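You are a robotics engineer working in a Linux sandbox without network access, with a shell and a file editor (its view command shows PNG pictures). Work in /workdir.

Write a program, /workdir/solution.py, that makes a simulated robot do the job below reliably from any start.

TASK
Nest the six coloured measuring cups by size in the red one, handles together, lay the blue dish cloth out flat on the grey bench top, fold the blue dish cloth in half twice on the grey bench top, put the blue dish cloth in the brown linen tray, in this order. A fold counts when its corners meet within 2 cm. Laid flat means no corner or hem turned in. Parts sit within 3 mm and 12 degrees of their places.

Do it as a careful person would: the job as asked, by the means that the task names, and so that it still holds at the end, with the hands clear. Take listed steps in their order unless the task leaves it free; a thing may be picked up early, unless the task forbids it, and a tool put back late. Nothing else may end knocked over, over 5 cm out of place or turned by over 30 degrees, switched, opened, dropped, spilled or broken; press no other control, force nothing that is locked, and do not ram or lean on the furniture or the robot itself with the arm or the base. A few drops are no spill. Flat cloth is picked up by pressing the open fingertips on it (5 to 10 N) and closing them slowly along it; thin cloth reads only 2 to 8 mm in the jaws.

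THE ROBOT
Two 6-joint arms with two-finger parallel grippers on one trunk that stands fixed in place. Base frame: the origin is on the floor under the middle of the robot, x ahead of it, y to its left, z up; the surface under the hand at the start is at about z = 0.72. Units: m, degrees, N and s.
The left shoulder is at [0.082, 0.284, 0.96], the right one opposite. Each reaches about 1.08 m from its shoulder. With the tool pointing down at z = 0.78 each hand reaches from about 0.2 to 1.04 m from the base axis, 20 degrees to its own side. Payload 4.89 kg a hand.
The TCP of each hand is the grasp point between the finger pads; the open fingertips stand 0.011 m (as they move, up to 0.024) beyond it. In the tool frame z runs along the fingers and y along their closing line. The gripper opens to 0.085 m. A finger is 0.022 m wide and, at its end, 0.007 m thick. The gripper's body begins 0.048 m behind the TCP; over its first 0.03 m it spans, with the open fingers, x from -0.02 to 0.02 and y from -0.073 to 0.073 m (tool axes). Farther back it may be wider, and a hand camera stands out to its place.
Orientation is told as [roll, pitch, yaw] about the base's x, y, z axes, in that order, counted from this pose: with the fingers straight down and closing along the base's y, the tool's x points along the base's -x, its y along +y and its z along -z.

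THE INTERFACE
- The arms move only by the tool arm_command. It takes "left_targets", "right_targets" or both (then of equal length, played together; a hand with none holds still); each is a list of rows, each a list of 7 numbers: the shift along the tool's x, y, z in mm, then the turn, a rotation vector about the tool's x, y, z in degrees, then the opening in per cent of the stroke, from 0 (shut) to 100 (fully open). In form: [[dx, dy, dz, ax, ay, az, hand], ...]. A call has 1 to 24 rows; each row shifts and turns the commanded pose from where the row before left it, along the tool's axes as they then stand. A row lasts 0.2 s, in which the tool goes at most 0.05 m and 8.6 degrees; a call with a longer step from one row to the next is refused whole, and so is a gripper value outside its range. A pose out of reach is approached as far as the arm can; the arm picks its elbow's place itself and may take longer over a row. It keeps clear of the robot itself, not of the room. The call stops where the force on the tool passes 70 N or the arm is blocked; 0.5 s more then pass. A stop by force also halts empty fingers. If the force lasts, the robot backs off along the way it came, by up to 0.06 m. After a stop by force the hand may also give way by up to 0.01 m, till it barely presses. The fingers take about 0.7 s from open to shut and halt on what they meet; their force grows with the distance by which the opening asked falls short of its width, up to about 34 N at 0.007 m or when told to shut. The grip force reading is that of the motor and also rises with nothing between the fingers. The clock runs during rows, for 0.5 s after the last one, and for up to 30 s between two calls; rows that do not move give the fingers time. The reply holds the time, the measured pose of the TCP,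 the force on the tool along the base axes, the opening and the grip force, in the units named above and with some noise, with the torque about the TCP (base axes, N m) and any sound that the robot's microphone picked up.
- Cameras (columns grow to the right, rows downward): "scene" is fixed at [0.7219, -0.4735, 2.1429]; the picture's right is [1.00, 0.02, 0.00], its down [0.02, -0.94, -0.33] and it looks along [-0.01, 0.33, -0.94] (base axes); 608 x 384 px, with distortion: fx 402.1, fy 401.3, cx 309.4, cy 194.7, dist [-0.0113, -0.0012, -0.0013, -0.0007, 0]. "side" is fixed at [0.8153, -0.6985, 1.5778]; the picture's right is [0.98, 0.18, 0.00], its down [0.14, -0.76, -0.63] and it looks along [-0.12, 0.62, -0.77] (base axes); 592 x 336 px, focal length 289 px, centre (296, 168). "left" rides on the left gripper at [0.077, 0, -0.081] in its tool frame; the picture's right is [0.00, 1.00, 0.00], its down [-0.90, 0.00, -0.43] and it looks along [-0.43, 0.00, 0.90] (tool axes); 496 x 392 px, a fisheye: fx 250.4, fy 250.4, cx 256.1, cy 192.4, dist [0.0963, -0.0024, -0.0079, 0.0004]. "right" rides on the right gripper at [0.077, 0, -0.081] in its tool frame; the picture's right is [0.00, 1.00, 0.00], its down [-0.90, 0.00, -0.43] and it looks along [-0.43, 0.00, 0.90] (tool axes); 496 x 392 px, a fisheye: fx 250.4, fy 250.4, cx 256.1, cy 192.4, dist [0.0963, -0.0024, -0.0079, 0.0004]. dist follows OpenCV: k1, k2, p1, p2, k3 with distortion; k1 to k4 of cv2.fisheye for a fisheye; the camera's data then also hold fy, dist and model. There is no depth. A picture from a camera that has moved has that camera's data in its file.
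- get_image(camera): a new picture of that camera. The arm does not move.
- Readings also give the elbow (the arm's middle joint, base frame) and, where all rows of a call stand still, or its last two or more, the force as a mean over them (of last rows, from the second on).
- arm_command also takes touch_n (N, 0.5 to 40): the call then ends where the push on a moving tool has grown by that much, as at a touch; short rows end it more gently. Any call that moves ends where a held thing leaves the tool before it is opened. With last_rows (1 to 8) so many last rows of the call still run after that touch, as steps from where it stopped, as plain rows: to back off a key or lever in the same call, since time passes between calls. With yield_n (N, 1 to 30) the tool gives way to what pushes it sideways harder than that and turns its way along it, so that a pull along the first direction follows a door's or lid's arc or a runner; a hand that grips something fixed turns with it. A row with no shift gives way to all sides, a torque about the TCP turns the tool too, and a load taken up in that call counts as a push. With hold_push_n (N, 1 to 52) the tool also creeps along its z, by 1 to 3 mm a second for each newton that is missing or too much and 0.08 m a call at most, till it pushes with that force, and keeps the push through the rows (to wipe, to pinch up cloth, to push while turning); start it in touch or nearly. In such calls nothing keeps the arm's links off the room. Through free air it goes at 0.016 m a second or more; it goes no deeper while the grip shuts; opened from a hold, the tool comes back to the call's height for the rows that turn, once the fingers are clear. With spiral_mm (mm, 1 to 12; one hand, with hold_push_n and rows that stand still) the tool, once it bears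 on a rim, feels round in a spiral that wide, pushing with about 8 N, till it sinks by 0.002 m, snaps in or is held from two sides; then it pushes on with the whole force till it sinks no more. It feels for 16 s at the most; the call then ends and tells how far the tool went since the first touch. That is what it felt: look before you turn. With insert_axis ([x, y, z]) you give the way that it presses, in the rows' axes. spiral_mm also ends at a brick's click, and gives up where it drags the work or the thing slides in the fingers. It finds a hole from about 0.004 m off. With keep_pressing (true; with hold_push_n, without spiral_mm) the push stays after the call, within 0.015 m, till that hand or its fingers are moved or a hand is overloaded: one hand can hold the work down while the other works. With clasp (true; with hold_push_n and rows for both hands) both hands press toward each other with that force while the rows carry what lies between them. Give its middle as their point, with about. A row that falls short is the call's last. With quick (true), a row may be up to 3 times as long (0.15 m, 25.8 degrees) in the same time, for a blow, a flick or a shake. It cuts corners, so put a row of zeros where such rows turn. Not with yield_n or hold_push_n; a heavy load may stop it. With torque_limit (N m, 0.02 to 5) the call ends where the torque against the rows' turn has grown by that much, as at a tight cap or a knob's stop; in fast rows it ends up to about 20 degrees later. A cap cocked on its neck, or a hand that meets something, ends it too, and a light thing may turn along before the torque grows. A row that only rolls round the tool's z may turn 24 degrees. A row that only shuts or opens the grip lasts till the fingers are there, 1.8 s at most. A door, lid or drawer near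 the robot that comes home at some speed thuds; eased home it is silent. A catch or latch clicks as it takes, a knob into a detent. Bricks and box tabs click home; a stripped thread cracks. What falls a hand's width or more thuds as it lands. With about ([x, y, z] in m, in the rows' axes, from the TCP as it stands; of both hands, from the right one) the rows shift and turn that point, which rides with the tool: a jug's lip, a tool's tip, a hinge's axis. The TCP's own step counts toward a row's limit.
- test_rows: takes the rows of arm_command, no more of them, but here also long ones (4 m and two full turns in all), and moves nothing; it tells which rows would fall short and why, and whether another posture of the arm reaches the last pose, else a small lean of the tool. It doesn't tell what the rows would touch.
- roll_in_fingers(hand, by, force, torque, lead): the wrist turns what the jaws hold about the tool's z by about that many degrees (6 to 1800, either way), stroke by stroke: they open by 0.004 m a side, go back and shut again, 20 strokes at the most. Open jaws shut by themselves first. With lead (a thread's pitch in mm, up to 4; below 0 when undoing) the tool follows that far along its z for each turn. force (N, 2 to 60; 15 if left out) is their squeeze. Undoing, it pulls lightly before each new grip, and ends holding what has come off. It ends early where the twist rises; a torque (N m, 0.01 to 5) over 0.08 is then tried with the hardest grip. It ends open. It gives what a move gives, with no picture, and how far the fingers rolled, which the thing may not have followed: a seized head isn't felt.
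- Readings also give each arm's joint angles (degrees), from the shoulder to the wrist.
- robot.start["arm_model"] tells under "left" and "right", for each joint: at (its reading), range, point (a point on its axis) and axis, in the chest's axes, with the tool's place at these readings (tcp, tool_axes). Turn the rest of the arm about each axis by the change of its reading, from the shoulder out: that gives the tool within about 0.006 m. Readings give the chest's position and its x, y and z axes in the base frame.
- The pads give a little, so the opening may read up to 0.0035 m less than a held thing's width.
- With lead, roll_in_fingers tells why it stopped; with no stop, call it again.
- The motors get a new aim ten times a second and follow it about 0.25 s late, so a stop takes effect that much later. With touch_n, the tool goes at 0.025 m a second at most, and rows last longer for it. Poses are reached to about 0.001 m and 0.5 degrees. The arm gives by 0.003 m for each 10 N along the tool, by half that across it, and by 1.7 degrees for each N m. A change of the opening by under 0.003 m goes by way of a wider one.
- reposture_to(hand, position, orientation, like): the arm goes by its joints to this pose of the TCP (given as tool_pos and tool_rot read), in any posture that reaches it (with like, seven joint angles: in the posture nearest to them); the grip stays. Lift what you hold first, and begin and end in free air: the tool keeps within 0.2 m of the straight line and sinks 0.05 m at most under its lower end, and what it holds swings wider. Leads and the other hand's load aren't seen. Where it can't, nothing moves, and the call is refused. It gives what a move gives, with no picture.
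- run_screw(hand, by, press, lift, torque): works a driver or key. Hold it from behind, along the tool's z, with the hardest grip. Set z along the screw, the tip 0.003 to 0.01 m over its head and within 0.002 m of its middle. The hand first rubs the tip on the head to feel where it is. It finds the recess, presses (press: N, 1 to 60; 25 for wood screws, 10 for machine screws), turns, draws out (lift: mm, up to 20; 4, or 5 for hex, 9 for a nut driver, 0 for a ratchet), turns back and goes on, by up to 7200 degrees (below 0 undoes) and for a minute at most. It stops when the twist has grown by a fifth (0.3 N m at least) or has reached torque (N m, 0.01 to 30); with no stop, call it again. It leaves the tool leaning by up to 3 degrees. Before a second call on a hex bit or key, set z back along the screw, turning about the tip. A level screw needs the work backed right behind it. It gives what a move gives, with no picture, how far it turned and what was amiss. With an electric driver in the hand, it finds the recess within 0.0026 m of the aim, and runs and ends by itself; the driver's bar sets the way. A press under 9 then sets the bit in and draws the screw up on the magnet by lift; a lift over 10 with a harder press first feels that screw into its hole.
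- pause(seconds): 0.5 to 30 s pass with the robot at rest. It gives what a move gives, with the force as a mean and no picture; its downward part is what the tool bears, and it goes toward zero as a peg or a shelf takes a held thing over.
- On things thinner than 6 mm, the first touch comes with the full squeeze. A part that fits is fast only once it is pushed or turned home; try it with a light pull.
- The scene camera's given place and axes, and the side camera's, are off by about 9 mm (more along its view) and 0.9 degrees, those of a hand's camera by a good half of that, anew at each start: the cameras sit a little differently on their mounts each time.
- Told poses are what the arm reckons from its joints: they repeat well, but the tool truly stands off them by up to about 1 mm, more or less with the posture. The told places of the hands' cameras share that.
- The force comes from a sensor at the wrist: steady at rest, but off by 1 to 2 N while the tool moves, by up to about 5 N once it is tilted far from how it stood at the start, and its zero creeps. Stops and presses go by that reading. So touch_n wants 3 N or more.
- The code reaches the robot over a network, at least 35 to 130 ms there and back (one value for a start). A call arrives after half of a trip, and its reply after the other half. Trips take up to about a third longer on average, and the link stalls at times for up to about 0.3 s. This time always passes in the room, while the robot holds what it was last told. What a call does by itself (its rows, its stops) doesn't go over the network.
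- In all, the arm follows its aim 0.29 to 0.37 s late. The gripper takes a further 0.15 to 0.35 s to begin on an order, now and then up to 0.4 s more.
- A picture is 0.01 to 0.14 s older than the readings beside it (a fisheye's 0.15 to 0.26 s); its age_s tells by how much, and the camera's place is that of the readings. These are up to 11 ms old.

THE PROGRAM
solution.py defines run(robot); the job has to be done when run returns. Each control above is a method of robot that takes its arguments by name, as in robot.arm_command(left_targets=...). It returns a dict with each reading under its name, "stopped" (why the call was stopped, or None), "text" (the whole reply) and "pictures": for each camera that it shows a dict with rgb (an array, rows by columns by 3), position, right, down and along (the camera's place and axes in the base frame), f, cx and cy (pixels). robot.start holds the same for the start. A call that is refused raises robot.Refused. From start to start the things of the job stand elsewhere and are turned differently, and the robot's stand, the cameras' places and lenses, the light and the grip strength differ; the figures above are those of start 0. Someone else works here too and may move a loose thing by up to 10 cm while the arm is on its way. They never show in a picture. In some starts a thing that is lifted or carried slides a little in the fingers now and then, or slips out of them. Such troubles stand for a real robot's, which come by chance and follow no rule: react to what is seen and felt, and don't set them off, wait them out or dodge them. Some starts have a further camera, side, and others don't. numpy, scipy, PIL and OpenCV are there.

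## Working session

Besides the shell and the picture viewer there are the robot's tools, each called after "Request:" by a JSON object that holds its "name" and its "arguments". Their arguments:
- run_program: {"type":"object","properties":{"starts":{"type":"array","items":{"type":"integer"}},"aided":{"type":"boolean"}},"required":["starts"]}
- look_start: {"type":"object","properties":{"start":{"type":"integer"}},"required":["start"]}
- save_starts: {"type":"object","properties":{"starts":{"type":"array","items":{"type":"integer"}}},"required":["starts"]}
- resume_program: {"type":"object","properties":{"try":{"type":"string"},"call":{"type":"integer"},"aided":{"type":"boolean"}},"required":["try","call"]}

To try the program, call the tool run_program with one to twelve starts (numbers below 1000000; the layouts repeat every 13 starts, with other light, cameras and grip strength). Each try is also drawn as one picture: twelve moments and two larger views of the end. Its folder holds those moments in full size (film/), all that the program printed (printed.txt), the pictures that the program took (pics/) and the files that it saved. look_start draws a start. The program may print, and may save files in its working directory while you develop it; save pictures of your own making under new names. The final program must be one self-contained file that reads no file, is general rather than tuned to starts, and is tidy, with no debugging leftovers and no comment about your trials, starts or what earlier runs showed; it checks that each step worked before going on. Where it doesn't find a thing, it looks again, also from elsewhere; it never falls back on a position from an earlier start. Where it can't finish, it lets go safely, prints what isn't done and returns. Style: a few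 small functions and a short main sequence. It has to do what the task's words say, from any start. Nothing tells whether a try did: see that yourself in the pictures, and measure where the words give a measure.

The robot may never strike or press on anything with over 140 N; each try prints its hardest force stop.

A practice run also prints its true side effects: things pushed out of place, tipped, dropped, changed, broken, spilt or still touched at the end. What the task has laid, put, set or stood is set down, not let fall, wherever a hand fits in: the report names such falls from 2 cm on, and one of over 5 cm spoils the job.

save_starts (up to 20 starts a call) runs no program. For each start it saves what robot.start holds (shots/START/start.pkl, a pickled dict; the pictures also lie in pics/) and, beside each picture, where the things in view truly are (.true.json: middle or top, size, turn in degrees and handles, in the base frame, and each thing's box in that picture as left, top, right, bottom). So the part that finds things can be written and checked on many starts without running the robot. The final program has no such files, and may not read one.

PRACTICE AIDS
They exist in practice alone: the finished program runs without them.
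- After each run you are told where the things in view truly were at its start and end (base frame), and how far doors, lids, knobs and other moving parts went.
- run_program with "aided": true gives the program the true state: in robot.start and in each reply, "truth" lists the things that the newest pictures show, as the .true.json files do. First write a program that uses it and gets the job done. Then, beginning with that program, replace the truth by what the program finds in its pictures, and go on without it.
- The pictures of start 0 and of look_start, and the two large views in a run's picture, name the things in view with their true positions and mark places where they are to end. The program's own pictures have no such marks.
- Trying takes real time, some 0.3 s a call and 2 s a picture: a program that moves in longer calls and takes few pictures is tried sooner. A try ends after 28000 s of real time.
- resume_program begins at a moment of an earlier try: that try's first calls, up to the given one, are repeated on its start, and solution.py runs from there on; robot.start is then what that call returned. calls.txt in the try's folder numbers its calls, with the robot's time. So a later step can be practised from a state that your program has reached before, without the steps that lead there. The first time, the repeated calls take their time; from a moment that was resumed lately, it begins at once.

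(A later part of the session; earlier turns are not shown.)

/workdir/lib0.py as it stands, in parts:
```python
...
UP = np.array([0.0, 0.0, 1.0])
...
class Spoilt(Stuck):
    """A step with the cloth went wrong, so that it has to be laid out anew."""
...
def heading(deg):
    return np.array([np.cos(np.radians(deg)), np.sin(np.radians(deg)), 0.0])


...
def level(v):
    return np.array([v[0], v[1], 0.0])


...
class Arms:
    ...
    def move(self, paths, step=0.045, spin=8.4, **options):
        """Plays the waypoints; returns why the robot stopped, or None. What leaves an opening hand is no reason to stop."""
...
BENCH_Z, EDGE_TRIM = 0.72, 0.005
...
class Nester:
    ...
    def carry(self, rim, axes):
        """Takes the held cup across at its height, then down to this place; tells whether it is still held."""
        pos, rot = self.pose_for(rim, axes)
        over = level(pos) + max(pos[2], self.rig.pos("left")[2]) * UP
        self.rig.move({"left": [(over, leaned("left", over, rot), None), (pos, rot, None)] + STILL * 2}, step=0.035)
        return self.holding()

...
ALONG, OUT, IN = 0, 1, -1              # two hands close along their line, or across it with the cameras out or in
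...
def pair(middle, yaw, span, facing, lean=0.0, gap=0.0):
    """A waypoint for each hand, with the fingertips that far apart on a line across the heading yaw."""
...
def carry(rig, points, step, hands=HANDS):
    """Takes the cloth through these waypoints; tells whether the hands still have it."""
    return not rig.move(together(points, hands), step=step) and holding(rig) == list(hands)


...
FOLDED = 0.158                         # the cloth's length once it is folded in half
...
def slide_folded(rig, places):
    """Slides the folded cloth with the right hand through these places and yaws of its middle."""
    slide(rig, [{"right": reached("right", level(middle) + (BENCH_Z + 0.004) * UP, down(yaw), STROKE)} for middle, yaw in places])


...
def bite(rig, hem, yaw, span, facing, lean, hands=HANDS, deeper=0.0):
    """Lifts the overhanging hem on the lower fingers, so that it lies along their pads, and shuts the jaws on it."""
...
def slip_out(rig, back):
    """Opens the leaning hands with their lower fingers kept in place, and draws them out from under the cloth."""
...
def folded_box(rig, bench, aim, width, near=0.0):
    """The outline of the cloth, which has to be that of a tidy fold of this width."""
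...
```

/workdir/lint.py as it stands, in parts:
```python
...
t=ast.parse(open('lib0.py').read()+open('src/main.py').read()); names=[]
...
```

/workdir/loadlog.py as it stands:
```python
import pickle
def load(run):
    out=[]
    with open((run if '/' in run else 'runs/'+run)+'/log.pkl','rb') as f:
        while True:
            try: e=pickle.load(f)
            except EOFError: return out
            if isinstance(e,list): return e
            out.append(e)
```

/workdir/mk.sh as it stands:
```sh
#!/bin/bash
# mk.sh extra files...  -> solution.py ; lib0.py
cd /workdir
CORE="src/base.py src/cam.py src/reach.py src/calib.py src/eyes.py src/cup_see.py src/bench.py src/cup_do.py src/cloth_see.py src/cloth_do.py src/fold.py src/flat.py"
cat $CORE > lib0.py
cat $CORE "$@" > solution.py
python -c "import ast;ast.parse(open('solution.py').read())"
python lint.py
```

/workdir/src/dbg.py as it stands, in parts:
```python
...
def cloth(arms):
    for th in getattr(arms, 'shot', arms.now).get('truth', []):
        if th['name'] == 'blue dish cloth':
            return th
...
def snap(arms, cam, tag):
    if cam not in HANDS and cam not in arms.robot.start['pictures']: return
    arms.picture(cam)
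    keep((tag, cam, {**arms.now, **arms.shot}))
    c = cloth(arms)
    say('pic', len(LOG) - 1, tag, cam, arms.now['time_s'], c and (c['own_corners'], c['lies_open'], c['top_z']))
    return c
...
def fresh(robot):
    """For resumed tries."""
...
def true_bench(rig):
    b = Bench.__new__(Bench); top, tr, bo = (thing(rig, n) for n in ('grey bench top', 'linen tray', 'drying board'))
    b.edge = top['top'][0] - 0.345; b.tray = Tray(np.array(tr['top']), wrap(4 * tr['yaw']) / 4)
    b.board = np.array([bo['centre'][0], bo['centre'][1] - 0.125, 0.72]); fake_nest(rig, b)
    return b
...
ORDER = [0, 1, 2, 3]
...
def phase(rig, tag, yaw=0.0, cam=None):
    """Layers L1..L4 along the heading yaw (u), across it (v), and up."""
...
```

View /workdir/view/a.png

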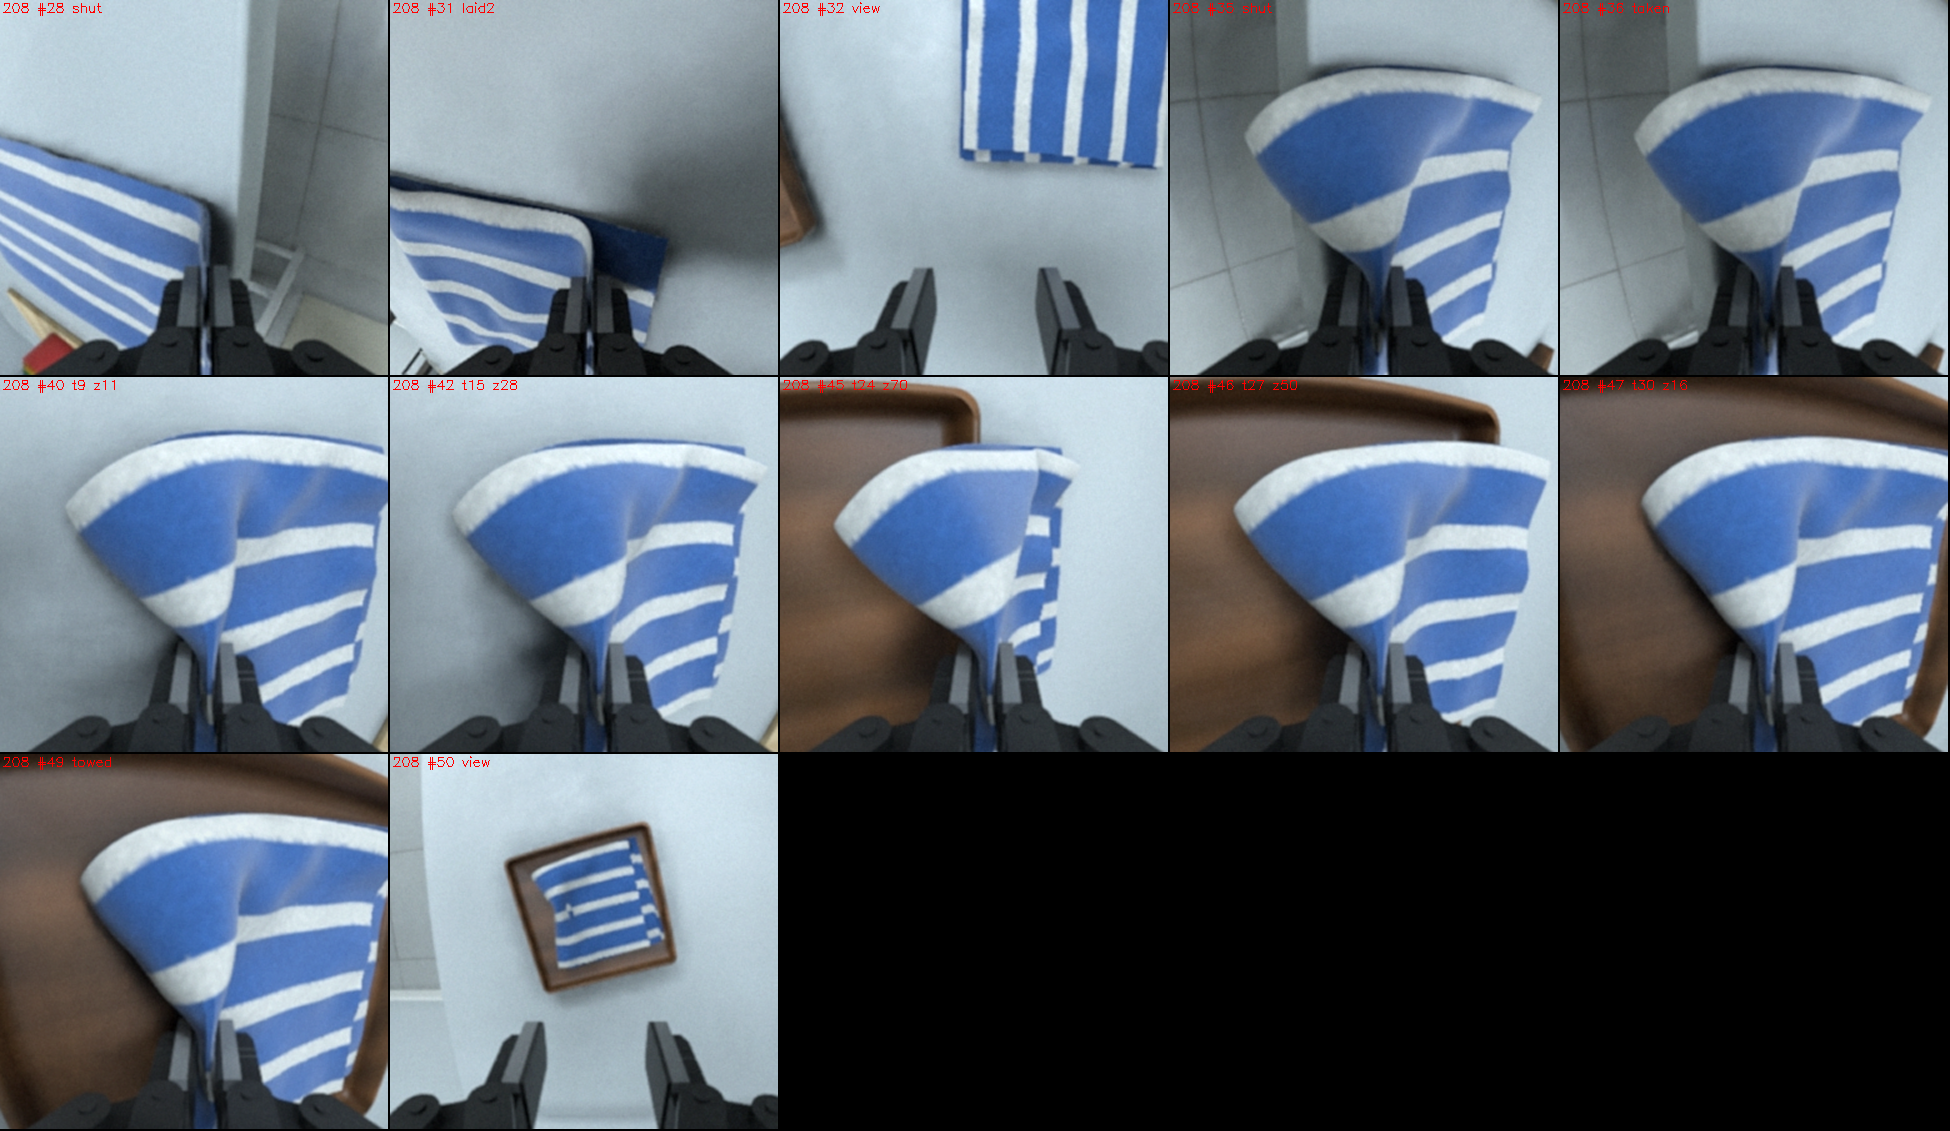

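```bash
cd /workdir
grep -n ' 57[0-9]\.\| 56[5-9]\.' runs/050_start208/calls.txt; cat > src/expL.py <<'E'

def order_by_height(rig):
    ORDER[:] = PL['order']
def steps(rig, points, yaw, tags, step=0.015):
    for p, tag in zip(points, tags):
        if not carry(rig, [p, p], step, ["right"]): raise Spoilt('slipped')
        phase(rig, tag, yaw, 'right')
def run(robot):
    rig = fresh(robot); bench = true_bench(rig); order_by_height(rig)
    square = folded_box(rig, bench, bench.at(bench.edge + 0.2), FOLDED); phase(rig, 'fold2')
    goal = np.array([bench.edge - PL['over'] + square.depth / 2, bench.board[1] - 0.145, BENCH_Z])
    slide_folded(rig, [(square.middle, square.yaw), (goal, 0)])
    lip = goal - square.depth / 2 * heading(0)
    rig.move({"right": [pair(lip + 0.25 * UP + 0.1 * heading(0), 0, 0, IN, gap=0.065)["right"]]})
    if not bite(rig, lip, 0, 0, IN, 40, ["right"], PL['deeper']): raise Spoilt("bite")
    phase(rig, 'taken', 0, 'right'); snap(rig, 'side', 'taken')
    steps(rig, [pair(lip + x * heading(0) + z * UP, 0, 0, IN, lean) for x, z, lean in ((0.05, 0.06, 35), (0.1, 0.12, 15), (0.13, 0.19, 0))], 0, ['up'] * 3)
    snap(rig, 'side', 'hang')
    way = bench.tray.yaw; wall = level(bench.tray.middle) + 0.105 * heading(way) + BENCH_Z * UP
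    at = lambda x, z, lean: pair(wall - x * heading(way) + z * UP, way, 0, IN, lean)
    steps(rig, [at(-0.03, 0.19, 0)], way, ['over'], 0.025)
    steps(rig, [at(*p) for p in PL['lay']], way, ['x%d' % (p[0] * 1000) for p in PL['lay']], 0.012)
    slip_out(rig, -0.022 * heading(way) + 0.035 * UP)
    try: folded_box(rig, bench, bench.tray.middle, FOLDED, way)
    except Spoilt: pass
    phase(rig, 'tray', way); snap(rig, 'side', 'tray')
PL = dict(order=ORDER0, over=0.042, deeper=0.01, lay=[(-0.03, 0.15, 0), (0.04, 0.14, 10), (0.085, 0.12, 25), (0.12, 0.07, 40), (0.145, 0.017, 40)])
E
python - <<'E'
import re,numpy as np
from loadlog import load
L=load('runs/050_start208')
oc=np.array(next(t for t in L[11][2]['truth'] if t['name']=='blue dish cloth')['own_corners'])
near,far=np.argsort(oc[:,0]).reshape(2,2); near=near[np.argsort(oc[near,1])]; far=far[np.argsort(oc[far,1])]
o=[int(v) for v in (near[1],far[1],far[0],near[0])]; print(o)
s=open('src/expL.py').read().replace('ORDER0',str(o)); open('src/expL.py','w').write(s)
E
./mk.sh src/dbg.py src/expL.py
```

```text
274:274 565.3 s arm_command
275:275 568.9 s arm_command
276:276 569.2 s get_image
277:277 571.8 s arm_command
278:278 571.9 s get_image
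279:279 574.8 s arm_command
[3, 2, 1, 0]
unused ['within_roll', 'nest_cups', 'WHITE_HEM', 'CORNER_GAP', 'fold_twice', 'put_in_tray', 'lay_flat', 'STEPS', 'do_job']
```

```bash
cd /workdir; ls; wc -l src/*.py
```

```text
an.py
closeups.py
corners.py
crop.py
data.py
e1.py
e2.py
ed.py
fl.sh
lay.py
layers.py
lib0.py
lint.py
loadlog.py
logsheet.py
mk.sh
mock.py
old
ph.sh
pics
row.py
runs
sheet.py
shots
sm.sh
solution.py
src
st.sh
start0
t10.py
t11.py
t12.py
t13.py
t14.py
t15.py
t16.py
t17.py
t18.py
t2.py
t3.py
t4.py
t5.py
t6.py
t7.py
t8.py
t9.py
t_cup.py
tips.pkl
tipset.py
tipshow.py
tiptest.py
tops.py
trays.py
tuck.py
tuck2.py
view
zoom.py
   149 src/base.py
   104 src/bench.py
    65 src/calib.py
    51 src/cam.py
   259 src/cloth_do.py
   186 src/cloth_see.py
   311 src/cup_do.py
   189 src/cup_see.py
   146 src/dbg.py
    10 src/expA.py
    19 src/expB.py
    21 src/expC.py
    17 src/expD.py
    29 src/expE.py
    30 src/expF.py
    15 src/expG.py
    52 src/expH.py
     6 src/expI.py
    18 src/expJ.py
    14 src/expK.py
    27 src/expL.py
     7 src/expM.py
    32 src/exph.py
    41 src/eyes.py
   120 src/flat.py
   210 src/fold.py
    37 src/main.py
    65 src/reach.py
  2230 total
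```

```bash
cd /workdir; cat src/expL.py; cat src/fold.py
```

```text
def order_by_height(rig):
    ORDER[:] = PL['order']
def steps(rig, points, yaw, tags, step=0.015):
    for p, tag in zip(points, tags):
        if not carry(rig, [p, p], step, ["right"]): raise Spoilt('slipped')
        phase(rig, tag, yaw, 'right')
def run(robot):
    rig = fresh(robot); bench = true_bench(rig); order_by_height(rig)
    square = folded_box(rig, bench, bench.at(bench.edge + 0.2), FOLDED); phase(rig, 'fold2')
    goal = np.array([bench.edge - PL['over'] + square.depth / 2, bench.board[1] - 0.145, BENCH_Z])
    slide_folded(rig, [(square.middle, square.yaw), (goal, 0)])
    lip = goal - square.depth / 2 * heading(0)
    rig.move({"right": [pair(lip + 0.25 * UP + 0.1 * heading(0), 0, 0, IN, gap=0.065)["right"]]})
    if not bite(rig, lip, 0, 0, IN, 40, ["right"], PL['deeper']): raise Spoilt("bite")
    phase(rig, 'taken', 0, 'right'); snap(rig, 'side', 'taken')
    steps(rig, [pair(lip + x * heading(0) + z * UP, 0, 0, IN, lean) for x, z, lean in ((0.05, 0.06, 35), (0.1, 0.12, 15), (0.13, 0.19, 0))], 0, ['up'] * 3)
    snap(rig, 'side', 'hang')
    way = bench.tray.yaw; wall = level(bench.tray.middle) + 0.105 * heading(way) + BENCH_Z * UP
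    at = lambda x, z, lean: pair(wall - x * heading(way) + z * UP, way, 0, IN, lean)
    steps(rig, [at(-0.03, 0.19, 0)], way, ['over'], 0.025)
    steps(rig, [at(*p) for p in PL['lay']], way, ['x%d' % (p[0] * 1000) for p in PL['lay']], 0.012)
    slip_out(rig, -0.022 * heading(way) + 0.035 * UP)
    try: folded_box(rig, bench, bench.tray.middle, FOLDED, way)
    except Spoilt: pass
    phase(rig, 'tray', way); snap(rig, 'side', 'tray')
PL = dict(order=[3, 2, 1, 0], over=0.042, deeper=0.01, lay=[(-0.03, 0.15, 0), (0.04, 0.14, 10), (0.085, 0.12, 25), (0.12, 0.07, 40), (0.145, 0.017, 40)])


Box = namedtuple("Box", "middle yaw depth width filled")
LEAN = 40                              # of the hands when they bite a hem and when they lay it down
OVERHANG, TAB = 0.026, 0.025           # how far a hem is slid over the bench's edge, and how deep the jaws take it
HEM_SPAN, STRIP_SPAN = 0.265, 0.108    # between the hands on an end of the open cloth, and of the cloth folded once
FOLDED = 0.158                         # the cloth's length once it is folded in half
PRESS_GAP = 0.018                      # fingers that press stay apart: shut ones would catch the cloth between their pads
TRAIL = 0.13                           # a folded cloth that is towed turns about a point this far behind the hand


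def outline_box(top, near=0.0):
    """The least rectangle round the cloth: its depth lies along the heading yaw, which is within 45 degrees of near."""
    yaw = near + wrap(4 * (cv2.minAreaRect(top.body[:, :2].astype(np.float32))[2] - near)) / 4
    spots = top.body @ turn(UP, yaw)
    low, high = np.percentile(spots, [0.1, 99.9], axis=0)
    depth, width, _ = high - low + CELL
    return Box(turn(UP, yaw) @ (low + high) / 2, yaw, depth, width, top.area / (depth * width))


def after_slide(corners, start, by, end):
    """The corners once the cloth has been turned that far about the point start, and that has been slid to end."""
    return [c._replace(pos=turn(UP, by) @ level(c.pos - start) + end, hems=c.hems @ turn(UP, -by)) for c in corners]


def end_of(corners):
    """The middle and the yaw of an end of the cloth, by its left and right corner or, once folded, by its right one."""
    if len(corners) == 2:
        return (corners[0].pos + corners[1].pos) / 2, bearing(corners[0].pos - corners[1].pos) - 90
    yaw = wrap(4 * bearing(corners[0].hems[0])) / 4
    return corners[0].pos + (STRIP_SPAN / 2 + 0.03) * heading(yaw + 90), yaw


def slide(rig, points):
    """Presses on the cloth at the first waypoint and slides it through the others."""
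    come_down(rig, points[0])
    rig.move({h: STILL * 7 + [(p[h][0] + 0.006 * UP, *p[h][1:]) for p in points[1:]] + STILL for h in points[0]},
             step=0.011, spin=5, hold_push_n=7)
    rig.move({h: [shifted(rig, h, 0.1 * UP)] for h in points[0]})


def slide_end(rig, middle, yaw, goal, inset, span=HEM_SPAN, facing=IN):
    """Slides the cloth with both hands, pressing that far ahead of the middle of one end, till this lies square at the goal."""
    turn_in(rig, middle + inset * heading(yaw), yaw, facing, PRESS_GAP)
    slide(rig, [pair(point + inset * heading(way), way, span, facing, gap=PRESS_GAP)
                for point, way in ((middle, yaw), (goal, 0))])


def slide_folded(rig, places):
    """Slides the folded cloth with the right hand through these places and yaws of its middle."""
    slide(rig, [{"right": reached("right", level(middle) + (BENCH_Z + 0.004) * UP, down(yaw), STROKE)} for middle, yaw in places])


def jaws_first(path):
    """The same waypoints, a row each, with the openings asked one row earlier: the fingers follow later than the arm."""
    return [(*now[:2], coming[2]) for now, coming in zip(path[:1] + path, path + path[-1:])] + STILL * 2


def bite(rig, hem, yaw, span, facing, lean, hands=HANDS, deeper=0.0):
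    """Lifts the overhanging hem on the lower fingers, so that it lies along their pads, and shuts the jaws on it."""
    def at(depth, height, gap=0.08):
        across = np.cos(np.radians(lean)) * heading(yaw) + np.sin(np.radians(lean)) * UP
        return pair(level(hem) + depth * heading(yaw) + (BENCH_Z + height) * UP + gap / 2 * across, yaw, span, facing, lean, gap)

    rig.move(together([at(0.05, 0.18), at(-0.016, 0.06), *[at(-0.016, -0.029)] * 2], hands))
    rig.move(together([at(0.012 + deeper, -0.029)], hands), step=0.008)
    path = [at(deeper + np.interp(gap, [0.028, 0.06], [0.024, 0.012]), np.interp(gap, [0.028, 0.08], [0.014, -0.029]), gap)
            for gap in np.linspace(0.08, 0, 21)]
    rig.move({h: jaws_first(points) for h, points in together(path, hands).items()})
    tabs(rig, 'shut', hands)
    return holding(rig) == list(hands)


def slip_out(rig, back):
    """Opens the leaning hands with their lower fingers kept in place, and draws them out from under the cloth."""
    paths = {}
    for h in holding(rig):
        across = rig.rot(h)[:, 1] * np.sign(rig.rot(h)[2, 1])
        paths[h] = jaws_first([(rig.pos(h) + gap / 2 * across, None, gap) for gap in np.linspace(0.005, 0.04, 8)])
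        paths[h] += [shifted(rig, h, 0.02 * across + shift) for shift in (back, 1.2 * back + 0.09 * UP)]
    rig.move(paths, step=0.012)


def hang_over(rig, bench, near, far, span, facing):
    """Slides the cloth till its near end overhangs the bench's edge; gives the near and the far corners there.

    An overhanging corner droops, so it is placed by the far corner and by the length of the side between them.
    """
    lengths, goal = [np.linalg.norm(a.pos - b.pos) for a, b in zip(near, far)], bench.at(bench.edge - OVERHANG)
    for _ in range(5):
        if near[0].pos[0] < bench.edge:
            far = [see_corner(rig, bench, corner) for corner in far]
            if None in far:
                break
            sides = [unit(level(end.pos - (see_corner(rig, bench, corner) or corner).pos)) for corner, end in zip(near, far)]
            near = [corner._replace(pos=end.pos - length * side, hems=np.array([side, np.sign(lateral) * np.cross(UP, side)]))
                    for corner, end, length, side in zip(near, far, lengths, sides) for lateral in [corner.hems[:, 1].sum()]]
            seen(near, 'near')
        middle, yaw = end_of(near)
        if all(abs(corner.pos[0] - goal[0]) < 0.0045 for corner in near) and abs(yaw) < 2.5:
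            return near, far
        slide_end(rig, middle, yaw, goal, 0.06, span, facing)
        near, far = after_slide(near, middle, -yaw, goal), after_slide(far, middle, -yaw, goal)
    raise Spoilt("the cloth can't be brought over the bench's edge")


def take_end(rig, middle, yaw, span, facing):
    """Bites the overhanging end with both hands, lifts it and draws its hem straight; gives the hands' distance."""
    turn_in(rig, middle + 0.1 * heading(0), 0, facing, 0.065)
    if not (bite(rig, middle, yaw, span, facing, P["lean"])
            and carry(rig, [pair(middle + 0.06 * heading(yaw) + 0.05 * UP, yaw, span, facing, P["lean"])], 0.02)):
        raise Spoilt("the cloth's end isn't in both hands")
    return pull_taut(rig, span, span * P["widen"], 0.003)


def fold(rig, bench, near, far, span, facing, tag):
    """Lays the cloth's near end, with its near corners, on the far corners; gives the corners where they then lie."""
    near, far = hang_over(rig, bench, near, far, span, facing)
    middle, yaw = end_of(near)
    span = take_end(rig, middle, yaw, span, facing)
    phase(rig, 'bit' + tag, 0, 'left')
    if not carry(rig, [pair(middle + x * heading(yaw) + height * UP, yaw, span, facing, lean)
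                       for x, height, lean in [(0.1, 0.16, 0), *[(0.18, 0.15, -22)] * 3]], 0.02):
        raise Spoilt("the cloth has slipped from a hand")
    far = [closer_corner(rig.view(hand), corner._replace(pos=corner.pos - 0.015 * heading(yaw)))
           for hand, corner in zip(HANDS[-len(far):], far)]
    seen(far, 'far')
    if None in far:
        raise Spoilt("the far corners don't show")
    middle, yaw = end_of(far)
    path = [(0.1, 0.125, -30), (0.05, 0.085, -LEAN), (0.015, 0.045, -LEAN), *[(0, 0.011, -LEAN)] * 3]
    if not carry(rig, [pair(middle - (x + TAB + 0.002) * heading(yaw) + height * UP, yaw, span, facing, lean)
                       for x, height, lean in path], 0.012):
        raise Spoilt("the cloth has slipped from a hand")
    phase(rig, 'laid' + tag, 0, 'left')
    slip_out(rig, 0.04 * heading(yaw) + 0.01 * UP)
    laid = [see_corner(rig, bench, corner) for corner in far]
    seen(laid, 'laid'); phase(rig, 'fold' + tag)
    if None in laid or max(np.linalg.norm(a.pos - b.pos) for a, b in zip(laid, far)) > 0.016:
        raise Spoilt("the corners of a fold don't meet")
    return laid


def folded_box(rig, bench, aim, width, near=0.0):
    """The outline of the cloth, which has to be that of a tidy fold of this width."""
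    top = see_cloth(rig, bench, aim)
    box = outline_box(top, near)
    boxed(top, box, 'box')
    if not (-0.022 < box.depth - FOLDED < 0.03 and -0.022 < box.width - width < 0.025 and box.filled > 0.85):
        raise Spoilt("the folded cloth is out of shape")
    return box


def fold_twice(rig, bench, ring):
    """Folds the flat cloth in half, turns it, and folds it in half again; gives its outline's box."""
    set_order(ring)
    ring = sorted(ring, key=lambda corner: corner.pos[0])
    near, far = (sorted(end, key=lambda corner: -corner.pos[1]) for end in (ring[:2], ring[2:]))
    corners = fold(rig, bench, near, far, HEM_SPAN, IN, '1')
    strip = folded_box(rig, bench, bench.at(bench.edge + 0.2), SIDE)
    middle, yaw = end_of(corners)
    middle, goal = middle - FOLDED / 2 * heading(yaw), bench.at(bench.edge + SIDE / 2 - OVERHANG)
    slide_folded(rig, [(middle, yaw), (bench.at(middle[0]), yaw), (bench.at(middle[0]), -95), (goal, -95)])
    far, near = after_slide(corners, middle, -90 - yaw, goal)
    fold(rig, bench, [near], [far], STRIP_SPAN, OUT, '2')
    return folded_box(rig, bench, bench.at(bench.edge + 0.2), FOLDED)


def towing_path(bench, lip):
    """The places and headings of the hand that tows the folded cloth from the bench's edge into the tray."""
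    start = level(lip) + TRAIL * heading(0)
    way = bearing(bench.tray.middle - start)
    way += wrap(4 * (bench.tray.yaw - way)) / 4
    end = level(bench.tray.middle) + (P['end'] - TRAIL) * heading(way)
    chord = end - 0.11 * heading(way) - start
    bend = wrap(way - bearing(chord))
    first = way - 2 * bend
    pivots = [(start, yaw) for yaw in np.arange(-180, first, 10)]
    pivots += [(start + turn(UP, bend * (t - 1)) @ chord * t * np.sinc(bend * t / 180) / np.sinc(bend / 180), first + 2 * bend * t)
               for t in np.linspace(0, 1, 16)]
    pivots += [(end - back * heading(way), way) for back in (0.085, 0.06, 0.035, 0.015, 0, 0)]
    return [(point + TRAIL * heading(yaw), yaw) for point, yaw in pivots]


def put_in_tray(rig, bench, square):
    """Slides the folded cloth's crease over the bench's edge, bites it there and tows the cloth into the tray."""
    goal = np.array([bench.edge - 0.042 + square.depth / 2, bench.board[1] - 0.145, BENCH_Z])
    slide_folded(rig, [(square.middle, square.yaw), (goal, 0)])
    square = folded_box(rig, bench, goal, FOLDED)
    phase(rig, 'staged')
    lip = square.middle - square.depth / 2 * heading(0)
    rig.move({"right": [pair(lip + 0.25 * UP + 0.1 * heading(0), 0, 0, IN, gap=0.065)["right"]]})
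    if not bite(rig, lip, 0, 0, IN, 40, ["right"], 0.01):
        raise Spoilt("the folded cloth isn't in the hand")
    phase(rig, 'taken', 0, 'right')
    path, points = towing_path(bench, lip + 0.034 * heading(0)), []
    for place, yaw in path:
        to_go = np.linalg.norm(place - path[-1][0])
        to_tray = np.abs((place - bench.tray.middle) @ turn(UP, bench.tray.yaw))[:2].max() - TRAY_SIDE / 2
        height = min(np.interp(to_tray, [0.04, 0.13], [0.07, 0.01]), np.interp(to_go, [0, 0.015, 0.06, 0.1], [0.015, 0.022, 0.05, 0.07]) + (to_go > 0.1))
        points.append(pair(place + (BENCH_Z + height) * UP, yaw + 180, 0, IN, 30))
    if not carry(rig, points, 0.012, ["right"]):
        raise Spoilt("the folded cloth has slipped from the hand")
    phase(rig, 'towed', path[-1][1] + 180, 'right')
    way = path[-1][1]
    slip_out(rig, 0.022 * heading(way) + 0.035 * UP)
    square = folded_box(rig, bench, bench.tray.middle, FOLDED, way)
    phase(rig, 'tray', way + 180); say('INTRAY', (square.middle - bench.tray.middle) @ turn(UP, way), square.yaw - way)
    if np.abs((square.middle - bench.tray.middle) @ turn(UP, way))[:2].max() > 0.028:
        raise Spoilt("the folded cloth lies on the tray's rim")
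```

Request:
{"name": "resume_program", "arguments": {"try": "050_start208", "call": 278, "aided": true}}

```text
start 208: the program ran to its end; ended at 637 s after 37 calls; force stops 0; side effects: none; picture: runs/051_start208/film.png
truly, at the start (base frame, m): orange nesting cup middle [0.797, 0.457, 0.748], turned 177.0 degrees; yellow nesting cup middle [0.599, 0.431, 0.758], turned -48.0 degrees; green nesting cup middle [0.904, 0.325, 0.76], turned 19.0 degrees; blue nesting cup middle [0.723, 0.336, 0.76], turned -90.0 degrees; purple nesting cup middle [0.671, 0.255, 0.76], turned 90.0 degrees; blue dish cloth middle [0.705, -0.099, 0.743], its own corners [[0.649, -0.088, 0.721], [0.642, -0.199, 0.721], [0.696, -0.16, 0.721], [0.766, 0.028, 0.721]], 22% lying open; grey bench top top [0.889, -0.04, 0.72], turned -90.0 degrees; linen tray top [0.818, -0.374, 0.725], turned -75.0 degrees; brown linen tray middle [0.818, -0.374, 0.735], turned -75.0 degrees; drying board middle [0.744, 0.295, 0.726], turned -90.0 degrees; red nesting cup middle [0.775, 0.245, 0.76], turned 90.0 degrees
truly, at the end (base frame, m): orange nesting cup middle [0.775, 0.247, 0.764], turned 90.0 degrees; yellow nesting cup middle [0.775, 0.25, 0.768], turned 91.0 degrees; green nesting cup middle [0.776, 0.252, 0.772], turned 90.0 degrees; blue nesting cup middle [0.775, 0.253, 0.776], turned 91.0 degrees; purple nesting cup middle [0.775, 0.257, 0.78], turned 90.0 degrees; blue dish cloth middle [0.811, -0.378, 0.732], its own corners [[0.902, -0.441, 0.729], [0.889, -0.441, 0.739], [0.9, -0.442, 0.726], [0.898, -0.446, 0.727]], 25% lying open; grey bench top top [0.889, -0.04, 0.72], turned -90.0 degrees; linen tray top [0.818, -0.374, 0.725], turned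 -75.0 degrees; drying board middle [0.744, 0.295, 0.726], turned -90.0 degrees; red nesting cup middle [0.775, 0.245, 0.76], turned 90.0 degrees; brown linen tray middle [0.818, -0.374, 0.735], turned -75.0 degrees
```

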